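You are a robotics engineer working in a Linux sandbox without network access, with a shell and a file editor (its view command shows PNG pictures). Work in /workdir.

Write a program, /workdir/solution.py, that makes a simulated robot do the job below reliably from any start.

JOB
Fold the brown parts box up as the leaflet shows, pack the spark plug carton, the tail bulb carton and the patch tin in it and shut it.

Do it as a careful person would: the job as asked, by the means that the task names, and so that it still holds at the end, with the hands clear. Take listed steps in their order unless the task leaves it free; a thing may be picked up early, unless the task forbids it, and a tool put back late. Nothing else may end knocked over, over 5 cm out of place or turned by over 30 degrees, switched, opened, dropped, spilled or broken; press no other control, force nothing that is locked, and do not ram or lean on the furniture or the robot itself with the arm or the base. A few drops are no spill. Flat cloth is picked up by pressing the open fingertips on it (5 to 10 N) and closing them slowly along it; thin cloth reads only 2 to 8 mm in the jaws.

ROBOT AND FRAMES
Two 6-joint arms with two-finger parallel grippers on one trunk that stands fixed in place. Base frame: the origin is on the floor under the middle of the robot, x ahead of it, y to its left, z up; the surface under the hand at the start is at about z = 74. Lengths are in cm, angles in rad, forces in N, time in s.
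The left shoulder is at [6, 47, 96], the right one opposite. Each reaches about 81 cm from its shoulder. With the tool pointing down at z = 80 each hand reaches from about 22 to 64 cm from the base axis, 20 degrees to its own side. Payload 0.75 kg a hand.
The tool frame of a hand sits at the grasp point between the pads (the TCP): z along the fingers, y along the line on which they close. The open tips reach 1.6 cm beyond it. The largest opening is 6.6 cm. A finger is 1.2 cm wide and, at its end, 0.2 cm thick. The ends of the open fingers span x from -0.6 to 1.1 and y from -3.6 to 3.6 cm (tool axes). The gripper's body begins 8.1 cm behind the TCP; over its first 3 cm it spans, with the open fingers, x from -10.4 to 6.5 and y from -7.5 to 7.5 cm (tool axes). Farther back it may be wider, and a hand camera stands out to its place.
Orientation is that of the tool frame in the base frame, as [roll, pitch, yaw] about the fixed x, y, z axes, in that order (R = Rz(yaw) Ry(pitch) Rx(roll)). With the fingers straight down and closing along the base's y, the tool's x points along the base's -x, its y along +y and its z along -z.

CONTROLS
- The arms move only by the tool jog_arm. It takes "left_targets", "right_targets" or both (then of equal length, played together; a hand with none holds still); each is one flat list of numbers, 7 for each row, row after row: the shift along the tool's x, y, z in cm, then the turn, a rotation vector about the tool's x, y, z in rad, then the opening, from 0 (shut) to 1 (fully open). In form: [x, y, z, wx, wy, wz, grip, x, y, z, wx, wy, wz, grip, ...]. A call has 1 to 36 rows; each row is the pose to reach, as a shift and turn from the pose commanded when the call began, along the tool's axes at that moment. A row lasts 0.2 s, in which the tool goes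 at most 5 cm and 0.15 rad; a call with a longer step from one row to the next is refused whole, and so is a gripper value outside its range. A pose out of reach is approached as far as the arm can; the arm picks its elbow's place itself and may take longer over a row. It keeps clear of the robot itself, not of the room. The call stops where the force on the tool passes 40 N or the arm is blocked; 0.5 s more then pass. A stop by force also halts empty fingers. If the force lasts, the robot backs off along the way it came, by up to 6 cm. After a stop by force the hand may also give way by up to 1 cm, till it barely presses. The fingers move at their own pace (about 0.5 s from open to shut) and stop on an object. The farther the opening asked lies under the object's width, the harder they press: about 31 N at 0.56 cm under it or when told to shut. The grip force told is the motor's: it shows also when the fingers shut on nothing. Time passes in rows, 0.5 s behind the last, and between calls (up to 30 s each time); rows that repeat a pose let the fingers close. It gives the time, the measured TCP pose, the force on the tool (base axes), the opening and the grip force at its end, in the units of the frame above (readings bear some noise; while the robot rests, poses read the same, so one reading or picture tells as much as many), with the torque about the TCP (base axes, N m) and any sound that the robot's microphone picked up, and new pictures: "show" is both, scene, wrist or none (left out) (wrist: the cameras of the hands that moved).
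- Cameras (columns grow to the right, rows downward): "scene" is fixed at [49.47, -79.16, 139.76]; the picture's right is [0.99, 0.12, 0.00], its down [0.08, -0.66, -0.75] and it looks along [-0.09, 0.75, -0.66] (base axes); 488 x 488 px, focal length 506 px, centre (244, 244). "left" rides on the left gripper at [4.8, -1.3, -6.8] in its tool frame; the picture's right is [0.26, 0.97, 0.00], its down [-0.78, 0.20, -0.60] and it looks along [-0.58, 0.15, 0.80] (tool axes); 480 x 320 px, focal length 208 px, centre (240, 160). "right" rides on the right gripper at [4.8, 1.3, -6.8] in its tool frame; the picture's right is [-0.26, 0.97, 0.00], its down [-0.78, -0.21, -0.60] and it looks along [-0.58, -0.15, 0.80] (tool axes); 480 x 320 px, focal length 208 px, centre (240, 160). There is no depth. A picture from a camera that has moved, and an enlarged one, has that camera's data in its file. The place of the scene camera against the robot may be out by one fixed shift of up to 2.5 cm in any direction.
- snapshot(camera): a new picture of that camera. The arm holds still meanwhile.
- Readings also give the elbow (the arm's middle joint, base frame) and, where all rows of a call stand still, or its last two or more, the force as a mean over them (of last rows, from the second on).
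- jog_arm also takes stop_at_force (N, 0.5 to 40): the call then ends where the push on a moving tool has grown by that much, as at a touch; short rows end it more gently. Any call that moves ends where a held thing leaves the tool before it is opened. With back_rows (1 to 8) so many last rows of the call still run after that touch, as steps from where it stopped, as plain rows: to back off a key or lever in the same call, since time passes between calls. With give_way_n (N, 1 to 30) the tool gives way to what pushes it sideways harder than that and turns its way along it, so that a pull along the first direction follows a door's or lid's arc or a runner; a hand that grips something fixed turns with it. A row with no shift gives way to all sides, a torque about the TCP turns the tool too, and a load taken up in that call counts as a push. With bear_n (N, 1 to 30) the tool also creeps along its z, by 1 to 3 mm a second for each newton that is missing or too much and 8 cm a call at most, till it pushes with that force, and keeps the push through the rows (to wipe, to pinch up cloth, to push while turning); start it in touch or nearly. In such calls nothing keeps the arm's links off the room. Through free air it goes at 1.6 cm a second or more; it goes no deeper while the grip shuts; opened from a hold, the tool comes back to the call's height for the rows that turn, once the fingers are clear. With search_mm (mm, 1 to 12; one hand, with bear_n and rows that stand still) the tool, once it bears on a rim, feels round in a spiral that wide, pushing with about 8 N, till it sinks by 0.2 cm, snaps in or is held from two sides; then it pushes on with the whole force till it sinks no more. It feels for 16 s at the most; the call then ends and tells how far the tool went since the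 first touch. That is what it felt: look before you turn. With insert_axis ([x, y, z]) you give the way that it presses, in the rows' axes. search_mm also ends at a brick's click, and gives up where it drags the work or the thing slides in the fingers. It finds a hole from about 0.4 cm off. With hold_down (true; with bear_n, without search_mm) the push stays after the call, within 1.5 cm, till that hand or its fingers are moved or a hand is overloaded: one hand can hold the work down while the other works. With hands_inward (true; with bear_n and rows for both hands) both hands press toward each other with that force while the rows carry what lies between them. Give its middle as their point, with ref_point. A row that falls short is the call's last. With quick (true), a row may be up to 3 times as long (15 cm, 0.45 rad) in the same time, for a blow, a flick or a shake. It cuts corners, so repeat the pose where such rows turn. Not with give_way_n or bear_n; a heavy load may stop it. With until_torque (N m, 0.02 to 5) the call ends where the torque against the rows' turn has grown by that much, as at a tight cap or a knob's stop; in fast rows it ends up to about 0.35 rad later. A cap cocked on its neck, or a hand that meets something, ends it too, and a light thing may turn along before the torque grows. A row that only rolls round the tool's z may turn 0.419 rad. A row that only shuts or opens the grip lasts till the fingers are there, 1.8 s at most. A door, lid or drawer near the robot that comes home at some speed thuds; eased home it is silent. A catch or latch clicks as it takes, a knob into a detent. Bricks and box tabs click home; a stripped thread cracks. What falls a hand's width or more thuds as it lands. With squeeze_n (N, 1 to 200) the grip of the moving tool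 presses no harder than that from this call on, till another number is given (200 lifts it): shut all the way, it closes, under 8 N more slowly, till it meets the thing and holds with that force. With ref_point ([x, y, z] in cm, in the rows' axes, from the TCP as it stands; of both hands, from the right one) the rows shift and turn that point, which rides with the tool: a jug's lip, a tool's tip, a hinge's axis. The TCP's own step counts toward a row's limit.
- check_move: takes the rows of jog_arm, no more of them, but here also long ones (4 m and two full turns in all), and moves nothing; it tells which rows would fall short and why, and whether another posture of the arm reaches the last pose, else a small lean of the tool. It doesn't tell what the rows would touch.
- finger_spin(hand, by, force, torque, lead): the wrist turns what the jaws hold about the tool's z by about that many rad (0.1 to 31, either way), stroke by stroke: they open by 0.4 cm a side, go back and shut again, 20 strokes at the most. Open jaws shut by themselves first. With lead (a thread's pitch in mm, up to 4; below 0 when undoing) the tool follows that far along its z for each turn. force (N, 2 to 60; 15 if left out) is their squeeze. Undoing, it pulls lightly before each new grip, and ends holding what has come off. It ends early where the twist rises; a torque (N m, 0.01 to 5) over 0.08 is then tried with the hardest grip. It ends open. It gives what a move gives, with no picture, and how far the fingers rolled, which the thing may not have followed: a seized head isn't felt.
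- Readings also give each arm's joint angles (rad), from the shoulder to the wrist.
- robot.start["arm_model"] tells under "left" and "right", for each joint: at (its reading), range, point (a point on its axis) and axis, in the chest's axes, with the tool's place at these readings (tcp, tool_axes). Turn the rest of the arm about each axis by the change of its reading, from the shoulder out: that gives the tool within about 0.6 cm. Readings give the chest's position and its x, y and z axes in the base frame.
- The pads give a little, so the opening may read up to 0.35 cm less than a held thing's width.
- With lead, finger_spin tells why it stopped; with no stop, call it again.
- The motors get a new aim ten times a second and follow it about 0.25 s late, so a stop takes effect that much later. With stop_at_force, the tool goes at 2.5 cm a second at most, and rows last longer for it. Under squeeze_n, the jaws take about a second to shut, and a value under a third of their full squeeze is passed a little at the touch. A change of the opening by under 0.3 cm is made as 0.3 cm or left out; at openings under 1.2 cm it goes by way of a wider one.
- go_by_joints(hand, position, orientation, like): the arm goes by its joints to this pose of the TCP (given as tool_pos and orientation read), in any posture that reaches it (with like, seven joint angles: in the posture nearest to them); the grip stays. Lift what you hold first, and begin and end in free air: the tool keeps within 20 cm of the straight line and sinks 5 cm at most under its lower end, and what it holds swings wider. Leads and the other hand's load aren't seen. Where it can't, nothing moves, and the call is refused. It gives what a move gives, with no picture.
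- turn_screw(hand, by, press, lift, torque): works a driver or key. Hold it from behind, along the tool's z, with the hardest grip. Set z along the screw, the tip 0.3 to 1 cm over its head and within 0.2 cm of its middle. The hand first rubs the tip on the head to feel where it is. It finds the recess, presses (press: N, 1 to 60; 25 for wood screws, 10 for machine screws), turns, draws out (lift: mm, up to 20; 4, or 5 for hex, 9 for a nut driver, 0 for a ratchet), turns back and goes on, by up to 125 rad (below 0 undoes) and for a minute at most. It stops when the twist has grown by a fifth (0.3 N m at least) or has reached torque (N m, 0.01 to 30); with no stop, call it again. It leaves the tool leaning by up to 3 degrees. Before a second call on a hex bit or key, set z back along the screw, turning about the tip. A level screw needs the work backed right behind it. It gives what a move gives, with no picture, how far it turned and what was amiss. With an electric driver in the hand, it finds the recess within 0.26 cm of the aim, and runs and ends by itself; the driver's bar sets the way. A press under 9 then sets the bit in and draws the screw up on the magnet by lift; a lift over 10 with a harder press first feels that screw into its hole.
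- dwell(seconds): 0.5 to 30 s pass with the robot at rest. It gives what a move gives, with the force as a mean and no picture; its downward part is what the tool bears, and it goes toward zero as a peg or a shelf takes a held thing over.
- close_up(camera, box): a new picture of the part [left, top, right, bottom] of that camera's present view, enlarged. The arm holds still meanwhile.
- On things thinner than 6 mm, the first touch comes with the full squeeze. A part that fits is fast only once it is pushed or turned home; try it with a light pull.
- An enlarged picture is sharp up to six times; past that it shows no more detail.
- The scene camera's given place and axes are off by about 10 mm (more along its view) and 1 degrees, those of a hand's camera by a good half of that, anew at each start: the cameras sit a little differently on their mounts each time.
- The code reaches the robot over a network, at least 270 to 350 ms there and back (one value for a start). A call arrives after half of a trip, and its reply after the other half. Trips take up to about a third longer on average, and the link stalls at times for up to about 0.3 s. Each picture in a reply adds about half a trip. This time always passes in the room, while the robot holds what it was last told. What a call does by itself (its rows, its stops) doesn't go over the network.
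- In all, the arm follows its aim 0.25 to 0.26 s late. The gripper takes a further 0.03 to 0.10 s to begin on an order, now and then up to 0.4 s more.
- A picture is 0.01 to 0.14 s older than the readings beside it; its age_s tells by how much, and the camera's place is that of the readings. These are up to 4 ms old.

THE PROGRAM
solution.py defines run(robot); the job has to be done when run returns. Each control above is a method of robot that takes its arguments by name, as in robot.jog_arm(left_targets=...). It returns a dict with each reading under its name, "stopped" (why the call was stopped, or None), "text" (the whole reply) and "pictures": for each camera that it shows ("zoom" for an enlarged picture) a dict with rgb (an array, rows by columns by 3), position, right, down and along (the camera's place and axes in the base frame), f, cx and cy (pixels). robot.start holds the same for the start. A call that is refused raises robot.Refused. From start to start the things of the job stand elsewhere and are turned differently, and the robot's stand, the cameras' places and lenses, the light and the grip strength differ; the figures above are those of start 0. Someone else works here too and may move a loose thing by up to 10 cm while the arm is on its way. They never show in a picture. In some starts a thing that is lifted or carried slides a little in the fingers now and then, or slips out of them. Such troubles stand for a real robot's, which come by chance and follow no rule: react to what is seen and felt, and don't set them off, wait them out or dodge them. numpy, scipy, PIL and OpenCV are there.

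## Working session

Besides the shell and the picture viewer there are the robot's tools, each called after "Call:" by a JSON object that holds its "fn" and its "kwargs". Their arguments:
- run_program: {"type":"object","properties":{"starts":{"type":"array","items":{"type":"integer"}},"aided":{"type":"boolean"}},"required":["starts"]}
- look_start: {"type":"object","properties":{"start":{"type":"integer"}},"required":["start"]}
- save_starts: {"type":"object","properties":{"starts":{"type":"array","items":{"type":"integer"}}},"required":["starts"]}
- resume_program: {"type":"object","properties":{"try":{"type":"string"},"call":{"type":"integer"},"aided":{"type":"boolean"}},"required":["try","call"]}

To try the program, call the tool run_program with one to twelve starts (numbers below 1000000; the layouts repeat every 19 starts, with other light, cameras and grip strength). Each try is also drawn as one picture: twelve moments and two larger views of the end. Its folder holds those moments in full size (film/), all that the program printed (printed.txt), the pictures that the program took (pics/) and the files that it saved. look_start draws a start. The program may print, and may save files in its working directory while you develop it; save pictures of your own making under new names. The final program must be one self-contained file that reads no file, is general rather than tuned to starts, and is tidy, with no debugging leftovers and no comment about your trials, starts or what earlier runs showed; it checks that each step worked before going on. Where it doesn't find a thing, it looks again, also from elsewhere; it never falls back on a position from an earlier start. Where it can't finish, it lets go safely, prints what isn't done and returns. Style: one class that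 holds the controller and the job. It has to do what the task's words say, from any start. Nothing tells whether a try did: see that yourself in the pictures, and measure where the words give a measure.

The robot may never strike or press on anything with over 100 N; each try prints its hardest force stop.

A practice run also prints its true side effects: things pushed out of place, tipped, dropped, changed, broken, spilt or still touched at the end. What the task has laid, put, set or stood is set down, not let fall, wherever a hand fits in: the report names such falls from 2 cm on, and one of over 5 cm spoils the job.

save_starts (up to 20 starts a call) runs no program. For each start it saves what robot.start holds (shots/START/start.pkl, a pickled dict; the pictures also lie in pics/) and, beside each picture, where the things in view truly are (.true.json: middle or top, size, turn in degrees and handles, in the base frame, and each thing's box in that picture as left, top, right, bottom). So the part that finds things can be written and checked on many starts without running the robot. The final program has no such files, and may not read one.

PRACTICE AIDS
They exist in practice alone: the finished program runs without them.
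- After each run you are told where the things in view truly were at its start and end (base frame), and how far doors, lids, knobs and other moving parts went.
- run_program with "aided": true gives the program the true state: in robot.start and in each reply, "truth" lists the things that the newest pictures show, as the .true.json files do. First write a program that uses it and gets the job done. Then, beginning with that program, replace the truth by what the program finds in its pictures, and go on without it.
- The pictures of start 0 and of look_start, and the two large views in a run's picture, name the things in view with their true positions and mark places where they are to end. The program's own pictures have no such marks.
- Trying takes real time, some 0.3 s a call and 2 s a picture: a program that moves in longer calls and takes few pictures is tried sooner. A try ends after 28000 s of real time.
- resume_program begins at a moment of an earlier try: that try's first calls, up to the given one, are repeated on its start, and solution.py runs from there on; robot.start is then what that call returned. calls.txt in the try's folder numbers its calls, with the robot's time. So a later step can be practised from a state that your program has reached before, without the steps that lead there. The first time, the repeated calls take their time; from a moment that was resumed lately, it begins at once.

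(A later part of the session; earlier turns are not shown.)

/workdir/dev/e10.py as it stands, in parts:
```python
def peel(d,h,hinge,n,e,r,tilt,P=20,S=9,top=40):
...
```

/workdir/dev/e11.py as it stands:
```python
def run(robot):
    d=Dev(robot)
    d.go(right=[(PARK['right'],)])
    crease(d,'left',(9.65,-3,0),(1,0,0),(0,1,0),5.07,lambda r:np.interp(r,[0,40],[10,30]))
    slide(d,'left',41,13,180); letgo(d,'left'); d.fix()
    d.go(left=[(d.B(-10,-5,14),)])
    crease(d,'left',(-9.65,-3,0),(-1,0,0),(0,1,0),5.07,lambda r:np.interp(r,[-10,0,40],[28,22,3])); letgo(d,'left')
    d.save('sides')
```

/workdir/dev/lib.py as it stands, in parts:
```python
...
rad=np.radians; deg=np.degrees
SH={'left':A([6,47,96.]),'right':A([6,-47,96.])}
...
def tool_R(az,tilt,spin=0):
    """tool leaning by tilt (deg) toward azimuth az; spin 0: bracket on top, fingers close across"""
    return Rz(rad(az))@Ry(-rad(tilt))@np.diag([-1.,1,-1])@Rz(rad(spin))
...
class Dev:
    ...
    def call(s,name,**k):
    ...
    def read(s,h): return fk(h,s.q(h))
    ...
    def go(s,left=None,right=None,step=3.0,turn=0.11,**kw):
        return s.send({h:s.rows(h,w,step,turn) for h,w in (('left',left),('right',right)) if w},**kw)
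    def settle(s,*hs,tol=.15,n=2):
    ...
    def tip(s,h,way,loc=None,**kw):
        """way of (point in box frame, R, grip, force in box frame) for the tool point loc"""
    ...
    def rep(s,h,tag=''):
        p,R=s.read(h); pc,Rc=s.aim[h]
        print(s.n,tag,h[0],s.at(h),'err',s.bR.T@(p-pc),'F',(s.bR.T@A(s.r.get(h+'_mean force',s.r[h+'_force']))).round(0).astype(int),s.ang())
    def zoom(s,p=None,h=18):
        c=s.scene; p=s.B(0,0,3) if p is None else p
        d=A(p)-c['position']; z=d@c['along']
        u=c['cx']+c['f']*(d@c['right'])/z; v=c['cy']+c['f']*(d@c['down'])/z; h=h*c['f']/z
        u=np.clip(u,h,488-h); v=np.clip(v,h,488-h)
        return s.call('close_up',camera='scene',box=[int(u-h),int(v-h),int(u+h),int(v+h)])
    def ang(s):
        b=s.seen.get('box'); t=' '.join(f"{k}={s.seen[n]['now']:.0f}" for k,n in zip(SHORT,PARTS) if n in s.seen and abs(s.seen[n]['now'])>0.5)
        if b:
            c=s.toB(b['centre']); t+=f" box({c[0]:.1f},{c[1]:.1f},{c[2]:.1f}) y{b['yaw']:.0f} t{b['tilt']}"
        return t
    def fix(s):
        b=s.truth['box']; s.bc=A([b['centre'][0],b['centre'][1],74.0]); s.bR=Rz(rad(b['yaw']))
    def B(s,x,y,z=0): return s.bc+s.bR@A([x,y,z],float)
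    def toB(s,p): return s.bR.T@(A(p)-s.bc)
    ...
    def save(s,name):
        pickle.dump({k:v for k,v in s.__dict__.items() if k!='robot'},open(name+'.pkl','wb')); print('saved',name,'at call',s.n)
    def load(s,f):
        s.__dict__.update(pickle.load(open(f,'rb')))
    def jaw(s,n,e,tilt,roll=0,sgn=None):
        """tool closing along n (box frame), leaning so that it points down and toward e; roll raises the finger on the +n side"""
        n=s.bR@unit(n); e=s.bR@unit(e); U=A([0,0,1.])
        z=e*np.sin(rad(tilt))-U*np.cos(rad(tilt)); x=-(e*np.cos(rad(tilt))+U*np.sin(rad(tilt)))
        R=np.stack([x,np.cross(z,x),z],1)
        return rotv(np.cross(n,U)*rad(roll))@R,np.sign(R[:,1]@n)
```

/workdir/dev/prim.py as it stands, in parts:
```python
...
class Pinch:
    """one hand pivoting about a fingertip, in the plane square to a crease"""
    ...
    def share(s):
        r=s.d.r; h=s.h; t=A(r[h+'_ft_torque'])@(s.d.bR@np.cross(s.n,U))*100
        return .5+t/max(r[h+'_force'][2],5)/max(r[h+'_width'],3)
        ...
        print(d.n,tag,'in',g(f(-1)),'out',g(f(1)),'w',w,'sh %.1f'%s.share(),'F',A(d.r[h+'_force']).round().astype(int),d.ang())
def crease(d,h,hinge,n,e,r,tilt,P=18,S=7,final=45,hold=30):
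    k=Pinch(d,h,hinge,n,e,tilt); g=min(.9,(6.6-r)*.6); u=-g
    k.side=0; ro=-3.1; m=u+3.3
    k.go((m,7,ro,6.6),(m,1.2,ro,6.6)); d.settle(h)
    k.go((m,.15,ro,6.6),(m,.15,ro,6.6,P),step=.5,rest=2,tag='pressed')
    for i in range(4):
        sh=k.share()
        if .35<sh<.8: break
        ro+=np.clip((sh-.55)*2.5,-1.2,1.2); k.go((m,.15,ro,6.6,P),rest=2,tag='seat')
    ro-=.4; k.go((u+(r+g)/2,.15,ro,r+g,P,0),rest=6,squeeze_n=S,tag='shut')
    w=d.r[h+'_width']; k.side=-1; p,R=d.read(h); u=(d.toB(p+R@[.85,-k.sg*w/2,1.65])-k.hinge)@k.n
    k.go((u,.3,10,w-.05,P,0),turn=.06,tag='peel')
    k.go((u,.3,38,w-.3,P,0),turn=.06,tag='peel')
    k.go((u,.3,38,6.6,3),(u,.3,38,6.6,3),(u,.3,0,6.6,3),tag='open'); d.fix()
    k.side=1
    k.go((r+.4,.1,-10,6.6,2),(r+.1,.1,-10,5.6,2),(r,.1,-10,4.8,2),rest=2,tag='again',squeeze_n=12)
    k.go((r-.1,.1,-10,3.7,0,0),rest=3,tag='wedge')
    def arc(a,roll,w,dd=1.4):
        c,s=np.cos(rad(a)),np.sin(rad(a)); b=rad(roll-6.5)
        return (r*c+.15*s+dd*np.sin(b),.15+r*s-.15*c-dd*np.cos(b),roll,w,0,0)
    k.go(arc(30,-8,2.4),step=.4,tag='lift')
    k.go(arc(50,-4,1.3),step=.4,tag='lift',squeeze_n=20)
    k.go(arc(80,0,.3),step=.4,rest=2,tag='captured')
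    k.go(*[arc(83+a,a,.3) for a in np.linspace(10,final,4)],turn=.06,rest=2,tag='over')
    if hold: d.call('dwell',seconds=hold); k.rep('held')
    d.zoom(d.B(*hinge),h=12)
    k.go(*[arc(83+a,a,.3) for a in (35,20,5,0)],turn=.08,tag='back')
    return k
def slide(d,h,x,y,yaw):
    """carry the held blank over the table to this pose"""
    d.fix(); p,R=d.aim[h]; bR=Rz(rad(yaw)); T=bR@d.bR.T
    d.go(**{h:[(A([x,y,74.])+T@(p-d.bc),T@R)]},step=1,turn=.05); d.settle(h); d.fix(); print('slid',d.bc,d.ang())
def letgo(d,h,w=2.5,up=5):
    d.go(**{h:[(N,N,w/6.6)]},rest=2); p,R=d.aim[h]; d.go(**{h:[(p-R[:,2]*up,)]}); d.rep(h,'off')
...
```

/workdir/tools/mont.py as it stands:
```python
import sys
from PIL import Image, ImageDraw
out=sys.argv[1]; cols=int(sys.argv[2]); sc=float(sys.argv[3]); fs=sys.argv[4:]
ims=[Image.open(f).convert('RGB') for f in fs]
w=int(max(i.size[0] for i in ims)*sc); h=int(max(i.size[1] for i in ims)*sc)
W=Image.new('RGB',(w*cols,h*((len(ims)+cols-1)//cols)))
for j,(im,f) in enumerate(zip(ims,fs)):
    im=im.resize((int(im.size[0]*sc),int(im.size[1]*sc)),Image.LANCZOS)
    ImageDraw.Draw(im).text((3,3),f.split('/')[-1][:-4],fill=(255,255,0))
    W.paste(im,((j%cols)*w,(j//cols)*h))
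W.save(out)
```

View /workdir/start0/pics/000_scene.png

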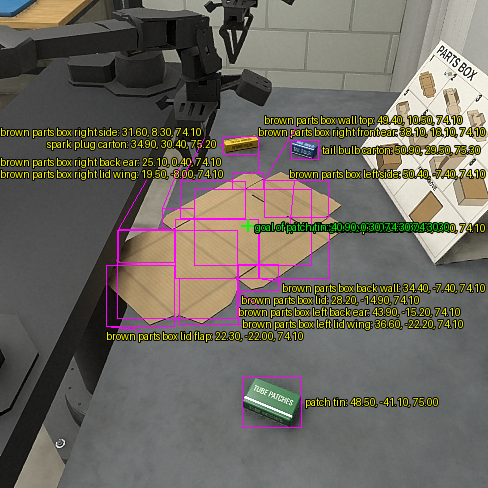

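```bash
cd /workdir; ls; ls pics | head -50; cat dev/flat.py; cat tools/last.sh; cat tools/t1.py tools/t2.py; cat shots/11/pics/000_scene.true.json | head -150
```

```text
dev
pics
runs
shots
solution.py
start0
tools
a.png
all0.png
all12.png
b.png
t1.pkl
import cv2
from scipy.optimize import least_squares
HALF=[(0,31.45),(7.57,31.45),(8.68,27.2),(9.23,27.15),(9.25,26.4),(13.47,24.8),(13.47,18.2),(12.7,16.5),(11.8,14.95),(10.6,13.85),(9.27,13.35),(9.27,12.8),(9.62,12.75),(9.62,7.3),(9.96,7.3),(9.96,13.15),(13.52,13.15),(14.52,11.2),(14.52,7.3),(14.72,7.3),(14.72,-7.4),(14.5,-7.4),(14.5,-11.3),(13.5,-13.35),(9.94,-13.35),(9.94,-7.5),(9.72,-7.5),(9.72,-12.9),(9.33,-12.9),(8.98,-18.35),(7,-18.35),(6.8,-18.68),(3.75,-18.68),(3.58,-18.35),(0,-18.35)]
SLOT=[(3.47,-6.8),(7.1,-6.8),(7.1,-7.22),(3.47,-7.22),(3.47,-6.8)][::-1]
def flat_samples(ds=.5):
    P=[];N=[];I=[]
    for k,poly in enumerate((HALF,SLOT)):
        for i,(a,b) in enumerate(zip(poly[:-1],poly[1:])):
            a,b=A(a,float),A(b,float); L=np.linalg.norm(b-a)
            if L<.9: continue
            t=(b-a)/L; n=A([-t[1],t[0]])
            for u in np.linspace(.3,L-.3,max(2,int(L/ds))):
                for m in(1,-1): P.append([*((a+t*u)*[m,1]),.3]); N.append([*(n*[m,1]),0]); I.append(k*100+i)
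    return A(P),A(N),A(I)
def cam_of(p): return A(p['position'],float),Rot.from_matrix(np.stack([p['right'],p['down'],p['along']],1)).as_matrix()
def project(p,C,R,X):
    Y=(X-C)@R; return Y[...,:2]/np.maximum(Y[...,2:],.5)*p['f']+[p['cx']-.5,p['cy']-.5],Y[...,2]
def sample(im,uv): return cv2.remap(im,uv[...,0].astype('f4'),uv[...,1].astype('f4'),cv2.INTER_LINEAR)
def fit_flat(p,C,R,radii=(30,20,12,6,4,3),prior=(2.,.1),shrink=None):
    """C,R: camera in box frame"""
    rgb=p['rgb'].astype('f4'); f=rgb[...,0]-rgb[...,2]; f=np.clip(f,0,np.percentile(f[f>30],30) if (f>30).any() else 50); top=f.max()
    dark=cv2.dilate(cv2.morphologyEx((rgb.max(2)<55).astype('u1'),cv2.MORPH_OPEN,np.ones((7,7))),np.ones((9,9))).astype('f4')
    P,N,I=flat_samples(); H,W=f.shape; x=np.zeros(6); C0,R0=C,R
    pose=lambda x:(C0+x[:3],rotv(x[3:])@R0)
    for r in radii:
        C,R=pose(x); uv,z=project(p,C,R,P); T=np.cross(N,[0,0,1.]); t=project(p,C,R,P+T*.05)[0]-uv; t/=np.linalg.norm(t,axis=1)[:,None]+1e-9
        n=np.c_[-t[:,1],t[:,0]]; n*=np.sign(((project(p,C,R,P+N*.05)[0]-uv)*n).sum(1))[:,None]
        s=np.arange(-r-1,r+1.01,.5); S=uv[:,None]+n[:,None]*s[:,None]; v=sample(f,S); g=v[:,:-4]-v[:,4:]
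        k=(g*np.exp(-.5*(s[2:-2]/r)**2)).argmax(1); i=np.arange(len(k)); kk=np.clip(k[:,None]+np.arange(-2,3),0,g.shape[1]-1); w=np.maximum(g[i[:,None],kk],0)**2+1e-6
        off=(w*s[2:-2][kk]).sum(1)/w.sum(1); e=uv+n*off[:,None]
        ok=(z>3)&(g[i,k]>.3*top)&(e[:,0]>3)&(e[:,0]<W-4)&(e[:,1]>3)&(e[:,1]<H-4)&(sample(dark,e[None])[0]<.1)
        if r>8: ok&=~np.isin(I,[12,14,24,26])&(I<100)
        def res(x):
            d=((project(p,*pose(x),P[ok])[0]-e[ok])*n[ok]).sum(1)
            return np.r_[d/(r/6),x[:3]/prior[0],x[3:]/prior[1]]
        sol=least_squares(res,x,loss='cauchy'); x=sol.x
    C,R=pose(x); d=sol.fun[:-6]*r/6
    cov=np.linalg.inv(sol.jac.T@sol.jac)
    return C,R,dict(d=d,ok=ok,I=I[ok],e=e[ok],cov=cov,P=P[ok],N=N[ok],n=n[ok])
#!/bin/bash
# montage of the newest run's zoom pictures, and the head of its prints
r=$(ls -d /workdir/runs/* | tail -1); echo $r
n=$(wc -c < $r/printed.txt); if [ $n -gt 2900 ]; then head -c $((n-2800)) $r/printed.txt; fi
f=$(ls $r/pics/*zoom.png 2>/dev/null); [ -n "$f" ] && python3 /workdir/tools/mont.py /workdir/pics/a.png ${1:-3} ${2:-0.9} $f
exec(open('dev/lib.py').read()); exec(open('dev/flat.py').read())
from PIL import Image
out=[]
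for f in sys.argv[1:]:
    st,log=pickle.load(open(f,'rb')); b=[t for t in st['truth'] if t['name']=='brown parts box'][0]
    bc=A([*b['centre'][:2],74]); bR=Rz(rad(b['yaw'])); ims=[]
    for h,c,r in log:
        if not r['pictures']: continue
        p=r['pictures'][h]; C,R=cam_of(p); C1,R1,i=fit_flat(p,bR.T@(C-bc),bR.T@R)
        C1w,R1w=bc+bR@C1,bR@R1; tp=A(r[h+'_tool_pos']); tR=Rot.from_euler('xyz',r[h+'_orientation']).as_matrix()
        dR=R1w@R.T; tp1=C1w+dR@(tp-C)
        print(h[0],joints(h,r),'dC',C1w-C,'dTCP',tp1-tp,'rot',deg(vrot(dR)).round(1),'tool',deg(tR.T@vrot(dR)).round(1),len(i['d']),np.median(abs(i['d'])).round(2),np.sqrt(np.diag(i['cov']))[:3].max().round(2))
        out.append((f,h,joints(h,r),C,R,C1w,R1w,i,tp,tR))
        im=p['rgb'].copy()
        for u in project(p,C1,R1,flat_samples()[0])[0]: cv2.circle(im,(int(u[0]),int(u[1])),1,(255,0,0),-1)
        ims.append(im)
    Image.fromarray(np.vstack([np.hstack(ims[k:k+4]) for k in (0,4,16)])).save('pics/a.png')
pickle.dump(out,open('pics/t1.pkl','wb'))
exec(open('dev/lib.py').read()); exec(open('dev/flat.py').read())
src=open('tools/fit5.py').read(); exec(src[src.index('def grav'):src.index('for f in sys')])
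out=pickle.load(open('pics/t1.pkl','rb'))
for f in sorted({o[0] for o in out}):
  for h in SH:
    D=[o for o in out if o[0]==f and o[1]==h]
    for mode in (0,1,2):
        def res(x,raw=False):
            r=[]
            for _,_,q,C,R,C1,R1,i,tp,tR in D:
                g=grav(h,q); dq=x[:6]+(mode>0)*np.r_[0,x[12:16],0]*g
                P0,Q0=fk(h,q); P,Q=fk(h,q+dq); c=tR.T@(C-tp)+x[6:9]*50; Rc=rotv(x[9:12])@tR.T@R
                P=P+tp-P0; Q=Q@Q0.T@tR
                if mode>1: Q=Q@rotv(x[16:19]); P=P+Q@x[19:22]*50
                e=np.r_[P+Q@c-C1,vrot(Q@Rc@R1.T)]
                r.append(e if raw else e/(np.sqrt(np.diag(i['cov']))+[.05,.05,.05,.002,.002,.002]))
            if raw: return A(r)
            return np.r_[np.concatenate(r),x[:6]/.05,x[6:12]/.015,x[12:16]/.05,x[16:]/.05]
        s=least_squares(res,np.zeros(22),loss='soft_l1'); x=s.x; r=res(x,True)
        if mode<2: print(f[-16:-8],h,mode,'off',deg(x[:6]),'cam',x[6:9]*50,deg(x[9:12]),'flex',x[12:16]*1000,'| rms',r[:,:3].std(0),deg(r[:,3:].std(0)))
{"time_s": 0.0, "things": [{"name": "brown parts box", "centre": [44.5, 6.3, 74.1], "size": [19.3, 15.3, 0.3], "yaw": 180.0, "tilt": 0, "foot_top_z": [74.0, 74.3], "box": [184, 197, 286, 264]}, {"name": "spark plug carton", "centre": [37.9, 43.3, 75.2], "size": [8.5, 2.4, 2.4], "yaw": -113.0, "tilt": 0, "foot_top_z": [74.0, 76.4]}, {"name": "brown parts box inside", "top": [44.5, 6.1, 74.3], "size": [16.6, 11.6], "yaw": 180.0}, {"name": "tail bulb carton", "centre": [64.9, 19.1, 75.3], "size": [5.8, 2.8, 2.6], "yaw": 61.0, "tilt": 0, "foot_top_z": [74.0, 76.6], "box": [295, 159, 313, 184]}, {"name": "patch tin", "centre": [54.6, -40.4, 75.0], "size": [7.5, 4.6, 2.0], "yaw": -101.0, "tilt": 0, "foot_top_z": [74.0, 76.0], "box": [343, 399, 383, 452]}, {"name":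 "brown parts box right lid wing", "centre": [33.2, -13.9, 74.1], "handles": [[31.6, -15.1, 74.1]], "moves": "turns", "axis": [0.01, 1.0, 0.0], "pivot": [35.1, -13.6, 74.1], "now": 0.0, "shut_open": [90.0, 0.0], "box": [182, 286, 213, 343]}, {"name": "brown parts box right back ear", "centre": [32.2, -3.8, 74.1], "handles": [[32.6, -6.0, 74.1]], "moves": "turns", "axis": [-1.0, 0.01, 0.0], "pivot": [32.1, -0.9, 74.1], "now": 0.0, "shut_open": [90.0, 0.0], "box": [168, 262, 196, 289]}, {"name": "brown parts box lid", "centre": [44.3, -13.6, 74.1], "moves": "turns", "axis": [-1.0, 0.01, 0.0], "pivot": [44.4, -6.5, 74.1], "now": 0.0, "shut_open": [90.0, 0.0], "box": [199, 266, 314, 347]}, {"name": "brown parts box right front ear", "centre": [32.3, 16.6, 74.1], "handles": [[32.8, 18.9, 74.1]], "moves": "turns", "axis": [1.0, -0.01, 0.0], "pivot": [32.2, 13.7, 74.1], "now": -0.0, "shut_open": [90.0, 0.0], "box": [156, 195, 174, 215]}, {"name": "brown parts box back wall", "centre": [44.4, -3.9, 74.1], "moves": "turns", "axis": [-1.0, 0.01, 0.0], "pivot": [44.4, -1.4, 74.1], "now": -0.0, "shut_open": [90.0, 0.0], "box": [193, 247, 293, 284]}, {"name": "brown parts box inner wall", "centre": [44.6, 22.3, 74.1], "handles": [[44.6, 24.0, 74.1]], "moves": "turns", "axis": [1.0, -0.01, 0.0], "pivot": [44.6, 19.7, 74.1], "now": -0.0, "shut_open": [90.0, 0.0], "box": [189, 167, 258, 189]}, {"name": "brown parts box lid flap", "centre": [44.3, -22.9, 74.1], "handles": [[44.3, -24.3, 74.1]], "moves": "turns", "axis": [-1.0, 0.01, 0.0], "pivot": [44.3, -20.8, 74.1], "now": 0.0, "shut_open": [90.0, 0.0], "box": [217, 326, 313, 366]}, {"name": "brown parts box wall top", "centre": [44.6, 19.4, 74.1], "moves": "turns", "axis": [1.0, -0.01, 0.0], "pivot": [44.6, 19.1, 74.1], "now": -0.0, "shut_open":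 [90.0, 0.0], "box": [207, 181, 258, 191]}, {"name": "brown parts box front wall", "centre": [44.5, 16.5, 74.1], "moves": "turns", "axis": [1.0, -0.01, 0.0], "pivot": [44.5, 14.0, 74.1], "now": -0.0, "shut_open": [90.0, 0.0], "box": [182, 182, 266, 210]}, {"name": "brown parts box right side", "centre": [32.3, 6.4, 74.1], "moves": "turns", "axis": [0.01, 1.0, 0.0], "pivot": [34.8, 6.4, 74.1], "now": 0.0, "shut_open": [90.0, 0.0], "box": [158, 213, 192, 268]}, {"name": "brown parts box left lid wing", "centre": [55.5, -14.0, 74.1], "handles": [[57.0, -15.2, 74.1]], "moves": "turns", "axis": [-0.01, -1.0, 0.0], "pivot": [53.5, -13.7, 74.1], "now": 0.0, "shut_open": [90.0, 0.0], "box": [292, 268, 332, 322]}]}
```

```bash
cd /workdir; python3 - <<'E'
s=open('dev/prim.py').read()
a=s.index('def crease'); b=s.index('def slide')
new='''def peel(k,r,P=16,top=38):
    d,h=k.d,k.h; w=min(6.6,r+1.7); m=r+.4-w/2
    k.side=0; ro=-deg(.3/w)-.2
    k.go((m,7,ro,w),(m,1.2,ro,w)); d.settle(h)
    k.go((m,.15,ro,w),(m,.15,ro,w,P),step=.5,rest=2,tag='pressed')
    for i in range(4):
        sh=k.share()
        if .15<sh<.6: break
        ro+=np.clip((sh-.35)*2.5,-1.2,1.2); k.go((m,.15,ro,w,P),rest=2,tag='seat')
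    w-=.7; k.go((m+.1,.15,ro,w,P),rest=3,squeeze_n=15,tag='shut')
    k.side=-1; p,R=d.read(h); u=(d.toB(p+R@[.85,-k.sg*d.r[h+'_width']/2,1.65])-k.hinge)@k.n
    k.go((u,.3,0,w-.3,P),turn=.02,tag='peel')
    w-=.3; k.go((u+.1,.3,12,w,P),turn=.06,tag='peel')
    k.go((u+.1,.3,top,w,P),turn=.06,tag='peel')
    k.go((u,.3,top,6.6,3),(u,.3,top,6.6,3),(u,.3,0,6.6,3),tag='open'); d.fix()
def arc(r,a,roll,w,dd=1.4):
    c,s=np.cos(rad(a)),np.sin(rad(a)); b=rad(roll-6.5)
    return (r*c+.15*s+dd*np.sin(b),.15+r*s-.15*c-dd*np.cos(b),roll,w,0,0)
def capture(k,r):
    k.side=1
    k.go((r+.4,.1,-10,6.6,2),(r+.1,.1,-10,5.6,2),(r,.1,-10,4.8,2),rest=2,tag='again',squeeze_n=12)
    k.go((r-.1,.1,-10,3.7,0,0),rest=3,tag='wedge')
    k.go(arc(r,30,-8,2.4),step=.4,tag='lift')
    k.go(arc(r,50,-4,1.3),step=.4,tag='lift',squeeze_n=20)
    k.go(arc(r,80,0,.3),step=.4,rest=2,tag='captured')
def crease(d,h,hinge,n,e,r,tilt,final=45,hold=30):
    k=Pinch(d,h,hinge,n,e,tilt); peel(k,r); capture(k,r)
    if d.r[h+'_width']<.15: raise RuntimeError('missed')
    k.go(*[arc(r,83+a,a,.3) for a in np.linspace(10,final,4)],turn=.06,rest=2,tag='over')
    if hold: d.call('dwell',seconds=hold); k.rep('held')
    d.zoom(d.B(*hinge),h=12)
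    k.go(*[arc(r,83+a,a,.3) for a in (35,20,5,0)],turn=.08,tag='back')
    return k
'''
open('dev/prim.py','w').write(s[:a]+new+s[b:])
E
cat dev/lib.py dev/prim.py dev/e11.py > solution.py
```

```text
(no output)
```

Call:
{"fn": "run_program", "kwargs": {"starts": [11], "aided": true}}

```text
start 11: the program ran to its end; ended at 163 s after 47 calls; force stops 0; side effects: none; picture: runs/043_start11/film.png
truly, at the start (base frame, cm): brown parts box middle [44.5, 6.3, 74.1], turned 180.0 degrees; spark plug carton middle [37.9, 43.3, 75.2], turned -113.0 degrees; brown parts box inside top [44.5, 6.1, 74.3], turned 180.0 degrees; tail bulb carton middle [64.9, 19.1, 75.3], turned 61.0 degrees; patch tin middle [54.6, -40.4, 75.0], turned -101.0 degrees; brown parts box right lid wing middle [33.2, -13.9, 74.1], turned to 0.0 degrees (shut 90.0, open 0.0); brown parts box right back ear middle [32.2, -3.8, 74.1], turned to 0.0 degrees (shut 90.0, open 0.0); brown parts box lid middle [44.3, -13.6, 74.1], turned to 0.0 degrees (shut 90.0, open 0.0); brown parts box right front ear middle [32.3, 16.6, 74.1], turned to -0.0 degrees (shut 90.0, open 0.0); brown parts box back wall middle [44.4, -3.9, 74.1], turned to -0.0 degrees (shut 90.0, open 0.0); brown parts box inner wall middle [44.6, 22.3, 74.1], turned to -0.0 degrees (shut 90.0, open 0.0); brown parts box lid flap middle [44.3, -22.9, 74.1], turned to 0.0 degrees (shut 90.0, open 0.0); brown parts box wall top middle [44.6, 19.4, 74.1], turned to -0.0 degrees (shut 90.0, open 0.0); brown parts box front wall middle [44.5, 16.5, 74.1], turned to -0.0 degrees (shut 90.0, open 0.0); brown parts box right side middle [32.3, 6.4, 74.1], turned to 0.0 degrees (shut 90.0, open 0.0); brown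 parts box left lid wing middle [55.5, -14.0, 74.1], turned to 0.0 degrees (shut 90.0, open 0.0)
truly, at the end (base frame, cm): brown parts box middle [41.5, 12.3, 74.2], turned 176.0 degrees; spark plug carton middle [37.9, 43.3, 75.2], turned -113.0 degrees; brown parts box inside top [41.5, 12.1, 74.3], turned 176.0 degrees; tail bulb carton middle [64.9, 19.1, 75.3], turned 61.0 degrees; patch tin middle [54.6, -40.4, 75.0], turned -101.0 degrees; brown parts box left side middle [51.6, 11.7, 76.7], turned to 80.3 degrees (shut 90.0, open 0.0); brown parts box left front ear middle [52.3, 21.9, 76.7], turned to -0.9 degrees (shut 90.0, open 0.0); brown parts box front wall middle [42.1, 22.5, 74.2], turned to 0.9 degrees (shut 90.0, open 0.0); brown parts box wall top middle [42.3, 25.4, 74.2], turned to 0.0 degrees (shut 90.0, open 0.0); brown parts box left back ear middle [51.0, 1.5, 76.7], turned to -0.9 degrees (shut 90.0, open 0.0); brown parts box inner wall middle [42.5, 28.2, 74.3], turned to -0.0 degrees (shut 90.0, open 0.0); brown parts box back wall middle [40.9, 2.1, 74.2], turned to -0.0 degrees (shut 90.0, open 0.0); brown parts box right side middle [31.4, 12.9, 76.7], turned to 80.0 degrees (shut 90.0, open 0.0); brown parts box right front ear middle [32.0, 23.2, 76.7], turned to -1.0 degrees (shut 90.0, open 0.0); brown parts box right back ear middle [30.8, 2.8, 76.7], turned to -1.0 degrees (shut 90.0, open 0.0); brown parts box left lid wing middle [51.4, -8.6, 74.2], turned to 0.4 degrees (shut 90.0, open 0.0)
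truly, parts that move: brown parts box right lid wing turns from 90 (shut) to 0 (open) degrees: 0 at the start, 0 to 0 on the way, 0 at the end; brown parts box right back ear turns from 90 (shut) to 0 (open) degrees: 0 at the start, -1.1 to 0 on the way, -1 at the end; brown parts box lid turns from 90 (shut) to 0 (open) degrees: 0 at the start, -0.1 to 0 on the way, -0 at the end; brown parts box right front ear turns from 90 (shut) to 0 (open) degrees: -0 at the start, -1 to -0 on the way, -1 at the end; brown parts box back wall turns from 90 (shut) to 0 (open) degrees: -0 at the start, -1.2 to 0.2 on the way, -0 at the end; brown parts box inner wall turns from 90 (shut) to 0 (open) degrees: -0 at the start, -0 to -0 on the way, -0 at the end; brown parts box lid flap turns from 90 (shut) to 0 (open) degrees: 0 at the start, 0 to 0 on the way, 0 at the end; brown parts box wall top turns from 90 (shut) to 0 (open) degrees: -0 at the start, -0 to -0 on the way, 0 at the end
48) out (5.48 -0.04 0.21) w 6.53 sh 1.0 F [-4  3 24] Rs=80 Ls=1 Rfe=-1 Rbe=-1 box(0.0,0.0,0.2) y179 t0
28 seat in (-1.08 -0.18 0.36) out (5.48 -0.15 0.17) w 6.56 sh 0.0 F [ 3  0 20] Rs=80 Ls=1 Rfe=-1 Rbe=-1 box(0.0,0.0,0.1) y179 t0
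29 seat in (-1.08 -0.11 0.43) out (5.47 -0.09 0.20) w 6.56 sh 0.9 F [-3  3 19] Rs=80 Ls=1 Rfe=-1 Rbe=-1 box(0.1,0.0,0.1) y179 t0
30 seat in (-1.04 -0.14 0.43) out (5.56 -0.17 0.24) w 6.6 sh 0.0 F [ 3  0 21] Rs=80 Ls=1 Rfe=-1 Rbe=-1 box(0.1,0.0,0.1) y179 t0
31 seat in (-1.05 -0.20 0.42) out (5.54 -0.20 0.19) w 6.6 sh 0.9 F [-4  2 20] Rs=80 Ls=1 Rfe=-1 Rbe=-1 box(0.0,-0.1,0.1) y179 t0
32 shut in (-0.73 -0.14 0.46) out (5.39 -0.13 0.27) w 6.12 sh 0.6 F [ 0  1 18] Rs=80 Ls=1 Rfe=-1 Rbe=-1 box(-0.2,-0.1,0.1) y179 t0
33 peel in (-0.70 -0.14 0.42) out (5.39 -0.15 0.45) w 6.09 sh -0.2 F [ 2  1 20] Rs=80 Ls=3 Rfe=-1 Rbe=-1 box(-0.2,-0.1,0.1) y179 t0
34 peel in (-0.77 -0.21 0.40) out (5.09 -0.22 1.58) w 5.98 sh -0.2 F [ 4 -2 19] Rs=80 Ls=17 Rfe=-1 Rbe=-1 box(-0.2,-0.1,0.1) y179 t0
35 peel in (-0.72 -0.29 0.38) out (3.56 -0.22 3.69) w 5.41 sh 0.2 F [-2  3 27] Rs=80 Ls=18 Rfe=-1 Rbe=-1 box(-0.2,-0.1,0.1) y179 t0
36 open in (-0.72 0.12 0.50) out (5.88 0.08 0.52) w 6.6 sh 0.1 F [-4  2  8] Rs=80 Ls=18 Rfe=-1 Rbe=-1 box(-0.2,-0.0,0.1) y178 t0
37 again in (0.63 -0.07 1.20) out (5.35 -0.09 0.38) w 4.79 sh 0.5 F [-1  2  4] Rs=80 Ls=18 Rfe=-1 box(0.0,0.0,0.2) y178 t0
38 wedge in (1.92 -0.07 0.94) out (5.00 -0.10 0.40) w 3.13 sh -0.1 F [-2  2  4] Rs=80 Ls=15 Rfe=-1 box(-0.2,-0.0,0.1) y178 t0
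39 lift in (2.08 -0.05 1.67) out (4.27 -0.08 1.37) w 2.21 sh -0.4 F [ 4 -1  0] Rs=80 Ls=26 Rfe=-1 box(0.3,0.0,0.2) y178 t0
40 lift in (1.97 0.05 2.89) out (3.13 0.03 2.81) w 1.16 sh -1.4 F [ 4 -1  0] Rs=80 Ls=47 Rfe=-1 Rbe=-1 box(0.4,0.0,0.1) y177 t0
41 captured in (0.76 -0.05 3.97) out (1.34 -0.06 3.96) w 0.58 sh -0.8 F [ 4 -2  1] Rs=80 Ls=70 Rfe=-1 Rbe=-1 box(0.6,-0.1,0.1) y177 t0
42 over in (-2.41 0.19 2.99) out (-2.27 0.19 3.13) w 0.2 sh -0.3 F [-1 -1  2] Rs=80 Ls=133 Rfe=-1 Rbe=-1 box(-0.4,0.8,0.2) y180 t0
43 held in (-2.45 0.15 2.92) out (-2.31 0.15 3.06) w 0.2 sh 0.5 F [ 1 -1  5] Rs=80 Ls=135 Rfe=-1 Lfe=-1 Rbe=-1 Lbe=-1 box(-0.4,0.8,0.1) y180 t0
45 back in (0.43 0.45 4.18) out (0.63 0.46 4.19) w 0.2 sh 1.3 F [-2  0  4] Rs=80 Ls=91 Rfe=-1 Lfe=-1 Rbe=-1 Lbe=-1 fw=1 bw=-1 box(-0.4,0.2,0.3) y176 t1
47 off l [-10.32  -5.     8.21] err [-0.06 -0.13 -0.2 ] F [-4  1 -1] Rs=80 Ls=80 Rfe=-1 Lfe=-1 Rbe=-1 Lbe=-1 fw=1 box(-0.3,0.1,0.2) y176 t0
saved sides at call 47
```

```bash
cd /workdir; tools/last.sh 2 0.9; cat runs/043_start11/joints.txt | sed -n 24,50p
```

```text
/workdir/runs/043_start11
3 pressed in (-1.14 -0.15 0.31) out (5.46 -0.13 0.02) w 6.6 sh 0.6 F [ 4 -4 16]  box(0.0,0.0,0.1) y180 t0
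4 shut in (-0.93 -0.16 0.31) out (5.16 -0.18 0.02) w 6.09 sh 0.0 F [ 4 -3 18]  box(0.2,0.0,0.1) y180 t0
5 peel in (-0.76 -0.17 0.34) out (5.12 -0.20 0.39) w 5.88 sh -0.1 F [-2  1 18] Rs=4 box(0.2,0.0,0.1) y180 t0
6 peel in (-0.75 -0.11 0.33) out (4.93 -0.14 1.53) w 5.81 sh -0.1 F [-2  3 21] Rs=17 box(0.2,0.0,0.1) y180 t0
7 peel in (-0.97 -0.03 0.55) out (3.49 0.04 3.96) w 5.61 sh 0.3 F [-5  7 24] Rs=14 box(0.2,0.0,0.1) y180 t0
8 open in (-0.83 0.00 0.36) out (5.77 -0.03 0.39) w 6.6 sh 0.3 F [ 3 -3  2] Rs=14 box(0.1,0.0,0.1) y180 t0
9 again in (0.36 -0.20 0.89) out (5.09 -0.20 0.07) w 4.79 sh 0.5 F [ 2 -1 -1] Rs=14 box(0.0,0.0,0.1) y180 t0
10 wedge in (1.73 0.09 0.81) out (4.64 0.08 0.29) w 2.96 sh -0.2 F [ 0 -1  0] Rs=14 box(0.0,0.0,0.1) y180 t0
11 lift in (2.17 0.10 1.52) out (4.12 0.09 1.25) w 1.97 sh -0.2 F [ 0  0 -1] Rs=25 box(-0.3,-0.0,0.2) y180 t0
12 lift in (1.97 0.16 2.81) out (3.23 0.14 2.72) w 1.26 sh -1.2 F [-1  0 -2] Rs=40 Ls=1 box(-0.5,-0.0,0.3) y-180 t1
13 captured in (0.49 0.05 3.80) out (1.24 0.04 3.80) w 0.75 sh -0.6 F [0 0 1] Rs=60 Ls=1 box(-1.2,-0.2,0.2) y-180 t0
14 over in (-2.51 -0.03 3.07) out (-2.37 -0.03 3.21) w 0.2 sh -0.4 F [-2  1  5] Rs=134 Ls=1 box(0.5,-0.5,0.2) y-179 t0
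15 held in (-2.52 -0.00 3.04) out (-2.37 -0.00 3.18) w 0.2 sh 0.4 F [0 0 4] Rs=135 Ls=1 Rfe=-1 Rbe=-1 box(0.5,-0.5,0.1) y-179 t0
17 back in (0.17 0.02 4.22) out (0.37 0.02 24 l q [-0.48  0.92  1.18 -0.39  0.95  1.29] D [-3. -4. -9. -2. -2.  4.] E [12.  7. 10. 10. -1. -9.] dir [ 1.  1.  1. -1. -1.  1.] t [ 0.05  0.65 -0.77  1.47  0.9   0.79] e [ 0.02  0.9  -0.75] F [-2.  2.  7.]
25 l q [-0.5   0.92  1.17 -0.39  0.95  1.3 ] D [ -3. -40. -22.  -5.   3.   0.] E [-0.  5. -1. 10.  1. -7.] dir [-1.  -1.  -1.  -1.  -0.5  1. ] t [ 0.04 -0.02 -0.2   0.68  0.22  0.02] e [-0.04  0.17 -0.32] F [ 1. -1. -2.]
26 l q [-0.5   0.92  1.17 -0.39  0.95  1.3 ] D [ -3. -41. -19.  -9.   3.  -0.] E [-0.  3. -2. 10.  1. -5.] dir [-0.9 -1.  -0.5 -1.  -0.8  1. ] t [ 0.07 -0.15  0.04  0.16  0.07 -0.03] e [ 0.03  0.14 -0.18] F [ 2. -0. -2.]
27 l q [-0.5   0.93  1.17 -0.4   0.94  1.32] D [ -4.  27.   7.  13.   5. -15.] E [ 1. -4.  0.  4.  3. 10.] dir [-0.9  1.   1.   1.   0.   1. ] t [ 0.07 -0.15  0.04  0.16  0.07 -0.03] e [0.04 0.08 0.2 ] F [-4.  3. 24.]
28 l q [-0.5   0.92  1.19 -0.38  0.92  1.31] D [ -7.  20.   8.  16.   1. -12.] E [ 3. -2. -1.  1.  7.  6.] dir [-1. -1.  1.  1. -1. -1.] t [ 0.07 -0.15  0.04  0.16  0.07 -0.03] e [0.04 0.17 0.11] F [ 3.  0. 20.]
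29 l q [-0.5   0.92  1.18 -0.39  0.92  1.32] D [ -1.  31.  -9.  10.  18. -10.] E [ 0. -8.  8.  4. -6.  5.] dir [ 1.  1. -1. -1.  1.  1.] t [ 0.07 -0.15  0.04  0.16  0.07 -0.03] e [0.01 0.1  0.17] F [-3.  3. 19.]
30 l q [-0.5   0.92  1.19 -0.38  0.91  1.3 ] D [-7. 19. 14. 14. -3. -1.] E [ 4. -0. -7.  2. 12. -6.] dir [-1. -1.  1.  1. -1. -1.] t [ 0.07 -0.15  0.04  0.16  0.07 -0.03] e [0.1  0.15 0.18] F [ 3.  0. 21.]
31 l q [-0.5   0.92  1.18 -0.39  0.92  1.31] D [-3. 27. -2.  9. 10. -3.] E [ 3. -4.  1.  5.  3. -2.] dir [ 1.  1. -1. -1.  1.  1.] t [ 0.07 -0.15  0.04  0.16  0.07 -0.03] e [0.08 0.19 0.15] F [-4.  2. 20.]
32 l q [-0.5   0.92  1.18 -0.39  0.92  1.31] D [-3. 29. -4. 12. 12. -7.] E [ 2. -6.  3.  3.  1.  1.] dir [ 1.   1.  -1.  -0.5  1.   0.5] t [ 0.07 -0.15  0.04  0.16  0.07 -0.03] e [0.05 0.13 0.22] F [ 0.  1. 18.]
33 l q [-0.51  0.9   1.22 -0.36  0.87  1.3 ] D [-8. 16. 10. 19. -1.  4.] E [ 5. -0. -4. -1.  0.  4.] dir [-1. -1.  1.  1. -1. -1.] t [ 0.07 -0.15  0.04  0.16  0.07 -0.03] e [0.27 0.14 0.14] F [ 2.  1. 20.]
34 l q [-0.59  0.8   1.39 -0.15  0.63  1.16] D [-8. 17. 17. 12.  0.  4.] E [ 5.  1. -8. -1. 18. -1.] dir [-1. -1.  1.  1. -1. -1.] t [ 0.07 -0.15  0.04  0.16  0.07 -0.03] e [0.08 0.21 0.11] F [ 4. -2. 19.]
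35 l q [-0.79  0.72  1.66  1.16  0.4  -0.12] D [ -1.  24.   9.  -9.  -7. -13.] E [ -1.  -3.   3. -14.  12.  23.] dir [-1.   0.3  1.   1.   1.  -1. ] t [ 0.07 -0.15  0.04  0.16  0.07 -0.03] e [-0.15  0.24  0.  ] F [-2.  3. 27.]
36 l q [-0.52  0.91  1.19 -0.35  0.89  1.28] D [  3.   6. -22.  -2.  11.  11.] E [ -3.  -5.   2.   6.  -2. -12.] dir [ 1.  1. -1. -1.  1.  1.] t [ 0.07 -0.15  0.04  0.16  0.07 -0.03] e [-0.   -0.11  0.21] F [-4.  2.  8.]
37 l q [-0.45  1.04  0.95 -0.48  1.15  1.31] D [ -3.   0. -14.   1.   5.  -3.] E [  2.   0. -11.   4.   5.  -7.] dir [ 1.  1. -1.  1.  1. -1.] t [ 0.07 -0.15  0.04  0.16  0.07 -0.03] e [0.28 0.07 0.27] F [-1.  2.  4.]
38 l q [-0.45  1.06  0.91 -0.48  1.17  1.29] D [ -4.  -6. -13.   1.   3.   5.] E [  4.   3. -15.   1.   8. -13.] dir [ 1.  1. -1.  1.  1. -1.] t [ 0.07 -0.15  0.04  0.16  0.07 -0.03] e [0.32 0.07 0.25] F [-2.  2.  4.]
39 l q [-0.46  1.01  0.98 -0.45  1.12  1.29] D [ -6. -40.  -3.  -0.   0.   6.] E [  2.   2. -11.   3.   4. -13.] dir [-1. -1.  1.  1. -1. -1.] t [ 0.07 -0.15  0.04  0.16  0.07 -0.03] e [0.25 0.06 0.15] F [ 4. -1.  0.]
40 l q [-0.49  0.92  1.09 -0.39  1.03  1.28] D [ -2. -35.  -9.  -1.   2.  14.] E [ -1.  -3.  -4.   5.   2. -21.] dir [-1. -1.  1.  1. -1. -1.] t [ 0.07 -0.15  0.04  0.16  0.07 -0.03] e [ 0.08 -0.04  0.24] F [ 4. -1. -0.]
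41 l q [-0.52  0.81  1.26 -0.35  0.92  1.27] D [ -9. -39.   0.   7.  -3.   7.] E [  5.   2. -12.  -3.   6. -13.] dir [-1. -1.  1.  1. -1. -1.] t [ 0.07 -0.15  0.04  0.16  0.07 -0.03] e [0.34 0.06 0.24] F [ 4. -2.  1.]
42 l q [-0.89  0.66  1.83  1.59  0.47 -0.63] D [ 1. -4. -3.  8.  4.  5.] E [ -4.  -0.  -5. -20.  -0.  10.] dir [-1.  1.  1.  1.  1. -1.] t [ 0.07 -0.15  0.04  0.16  0.07 -0.03] e [-0.1  -0.18  0.03] F [-1. -1.  2.]
43 l q [-0.89  0.67  1.83  1.6   0.47 -0.63] D [ 3. -6. -4.  4. -1.  5.] E [ -6.   2.  -4. -16.   5.  10.] dir [-1.  1.  1.  1.  1. -1.] t [ 0.07 -0.15  0.04  0.16  0.07 -0.03] e [-0.14 -0.15 -0.04] F [ 1. -1.  5.]
43 r q [ 0.45 -0.42  2.21 -0.03  1.39  0.45] D [-3. -9. -9.  1. -2. -6.] E [ 1. -3.  9. -2.  5.  5.] dir [-1. -1.  1. -1.  1. -1.] t [0. 0. 0. 0. 0. 0.] e [-0.3  -0.15 -0.17] F [ 0. -0.  1.]
45 l q [-0.54  0.8   1.28 -0.34  0.9   1.29] D [  8.   1. -18.  -5.  10. -13.] E [-9. -4. -7.  6. -1.  8.] dir [ 1.  1. -1. -1.  1.  1.] t [ 0.07 -0.15  0.04  0.16  0.07 -0.03] e [ 0.02 -0.45  0.41] F [-2.  0.  4.]
46 l q [-0.53  0.8   1.28 -0.35  0.9   1.28] D [  2.  -4. -18.  -3.  10.  -6.] E [-3.  1. -7.  4. -1.  1.] dir [ 1.  1. -1. -1.  1.  1.] t [ 0.07 -0.15  0.04  0.16  0.07 -0.03] e [ 0.13 -0.17  0.15] F [-0.  0.  1.]
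47 l q [-0.49  0.7   1.31 -0.33  0.98  1.28] D [ -4. -38. -13.   4.  13.  -7.] E [ 3.  3.  2. -1. -4.  0.] dir [ 1. -1.  1.  1.  1. -1.] t [ 0.07 -0.15  0.04  0.16  0.07 -0.03] e [ 0.07  0.13 -0.2 ] F [ 4. -2. -1.]
```

View /workdir/runs/043_start11/film.png

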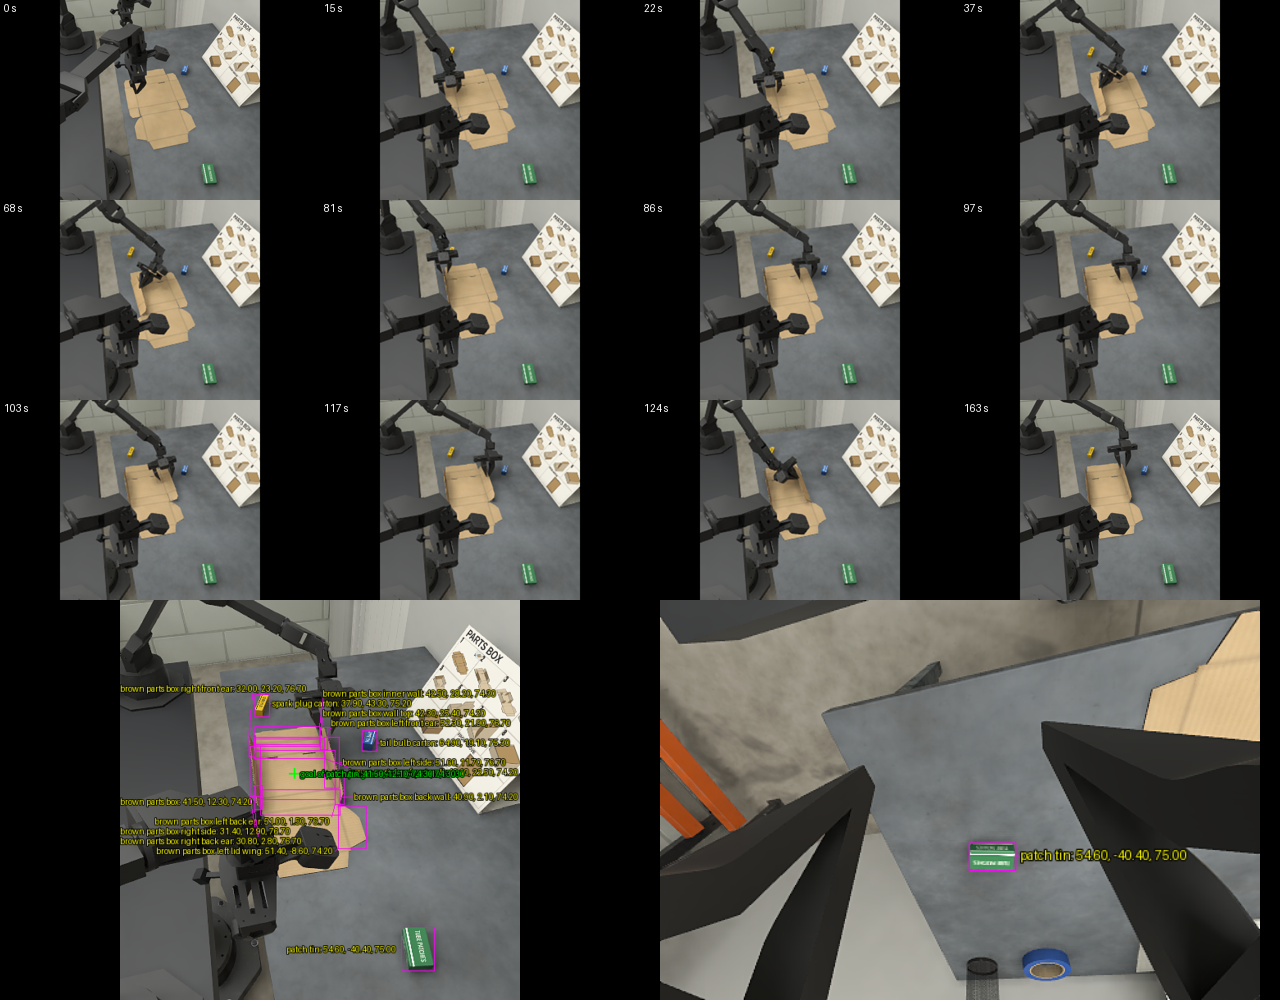

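```bash
cd /workdir; cat >> dev/prim.py <<'E'
def grab_side(d,h,sx,Y,tilt):
    sy=-1 if h=='left' else 1
    R,sg=d.jaw((sx,0,0),(0,-sy,0),tilt)
    d.tip(h,[((sx*10.2,Y,10),R,4/6.6),((sx*10.2,Y,3.2),R)],loc=TIP); d.settle(h)
    d.go(**{h:[(N,N,0)]},rest=3,squeeze_n=20); print('grabbed',d.r[h+'_width'],d.ang())
def hold(d,h,X,Y,tilt,P=10,z=.3):
    p=d.B(X,Y,z); az=deg(np.arctan2(*(p-SH[h])[1::-1])); R=tool_R(az,tilt)
    d.tip(h,[((X,Y,z+8),R,0),((X,Y,z+1),R)],loc=[.85,0,1.65]); d.tip(h,[((X,Y,z),R),((X,Y,z),R,0,(0,0,-P))],step=.5,rest=2); d.rep(h,'hold')
def unhold(d,h,up=10):
    p,R=d.aim[h]; d.go(**{h:[(p,R,N,(0,0,0)),(p+U*up,)]})
def ear(d,h,sx,sy,tilt,wend=2.0,hold=0,z=1.6):
    R,sg=d.jaw((sx,0,0),(0,-sy,0),tilt); rr=3.6
    def way(xa,y,w,zz=z): return ((sx*(xa+w/2),sy*y,zz),R,w/6.6)
    def at(a): xa=9.8-rr*np.sin(rad(a)); return way(xa,7.3+rr*np.cos(rad(a)),max(0,11.6-xa))
    d.tip(h,[way(12.8,10.8,0,8),way(12.8,10.8,0)],loc=TIP)
    d.tip(h,[at(a) for a in range(-20,91,10)],rest=1); d.rep(h,'90')
    d.tip(h,[at(a) for a in range(100,141,10)],rest=1); d.rep(h,'140')
    d.tip(h,[way(9.85-wend,4.3,wend)],rest=3,squeeze_n=15); d.rep(h,'sq w%.2f'%d.r[h+'_width'])
    if hold: d.call('dwell',seconds=hold)
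    d.tip(h,[way(6.8,4.3,4.6),way(6.8,4.3,4.6,8)],step=1.5); d.rep(h,'up')
E
cat > dev/e14.py <<'E'
def run(robot):
    d=Dev(robot); d.load('/workdir/runs/043_start11/sides.pkl'); d.fix()
    grab_side(d,'left',1,-2,15); slide(d,'left',39,5,180); letgo(d,'left'); d.fix()
    hold(d,'right',0,18,20); d.fix()
    ear(d,'left',1,-1,10); ear(d,'left',-1,-1,20); d.zoom()
    unhold(d,'right'); hold(d,'left',0,-15,15); d.fix()
    ear(d,'right',1,1,15); ear(d,'right',-1,1,28); d.zoom()
    d.save('ears')
E
cat dev/lib.py dev/prim.py dev/e14.py > solution.py
```

```text
(no output)
```

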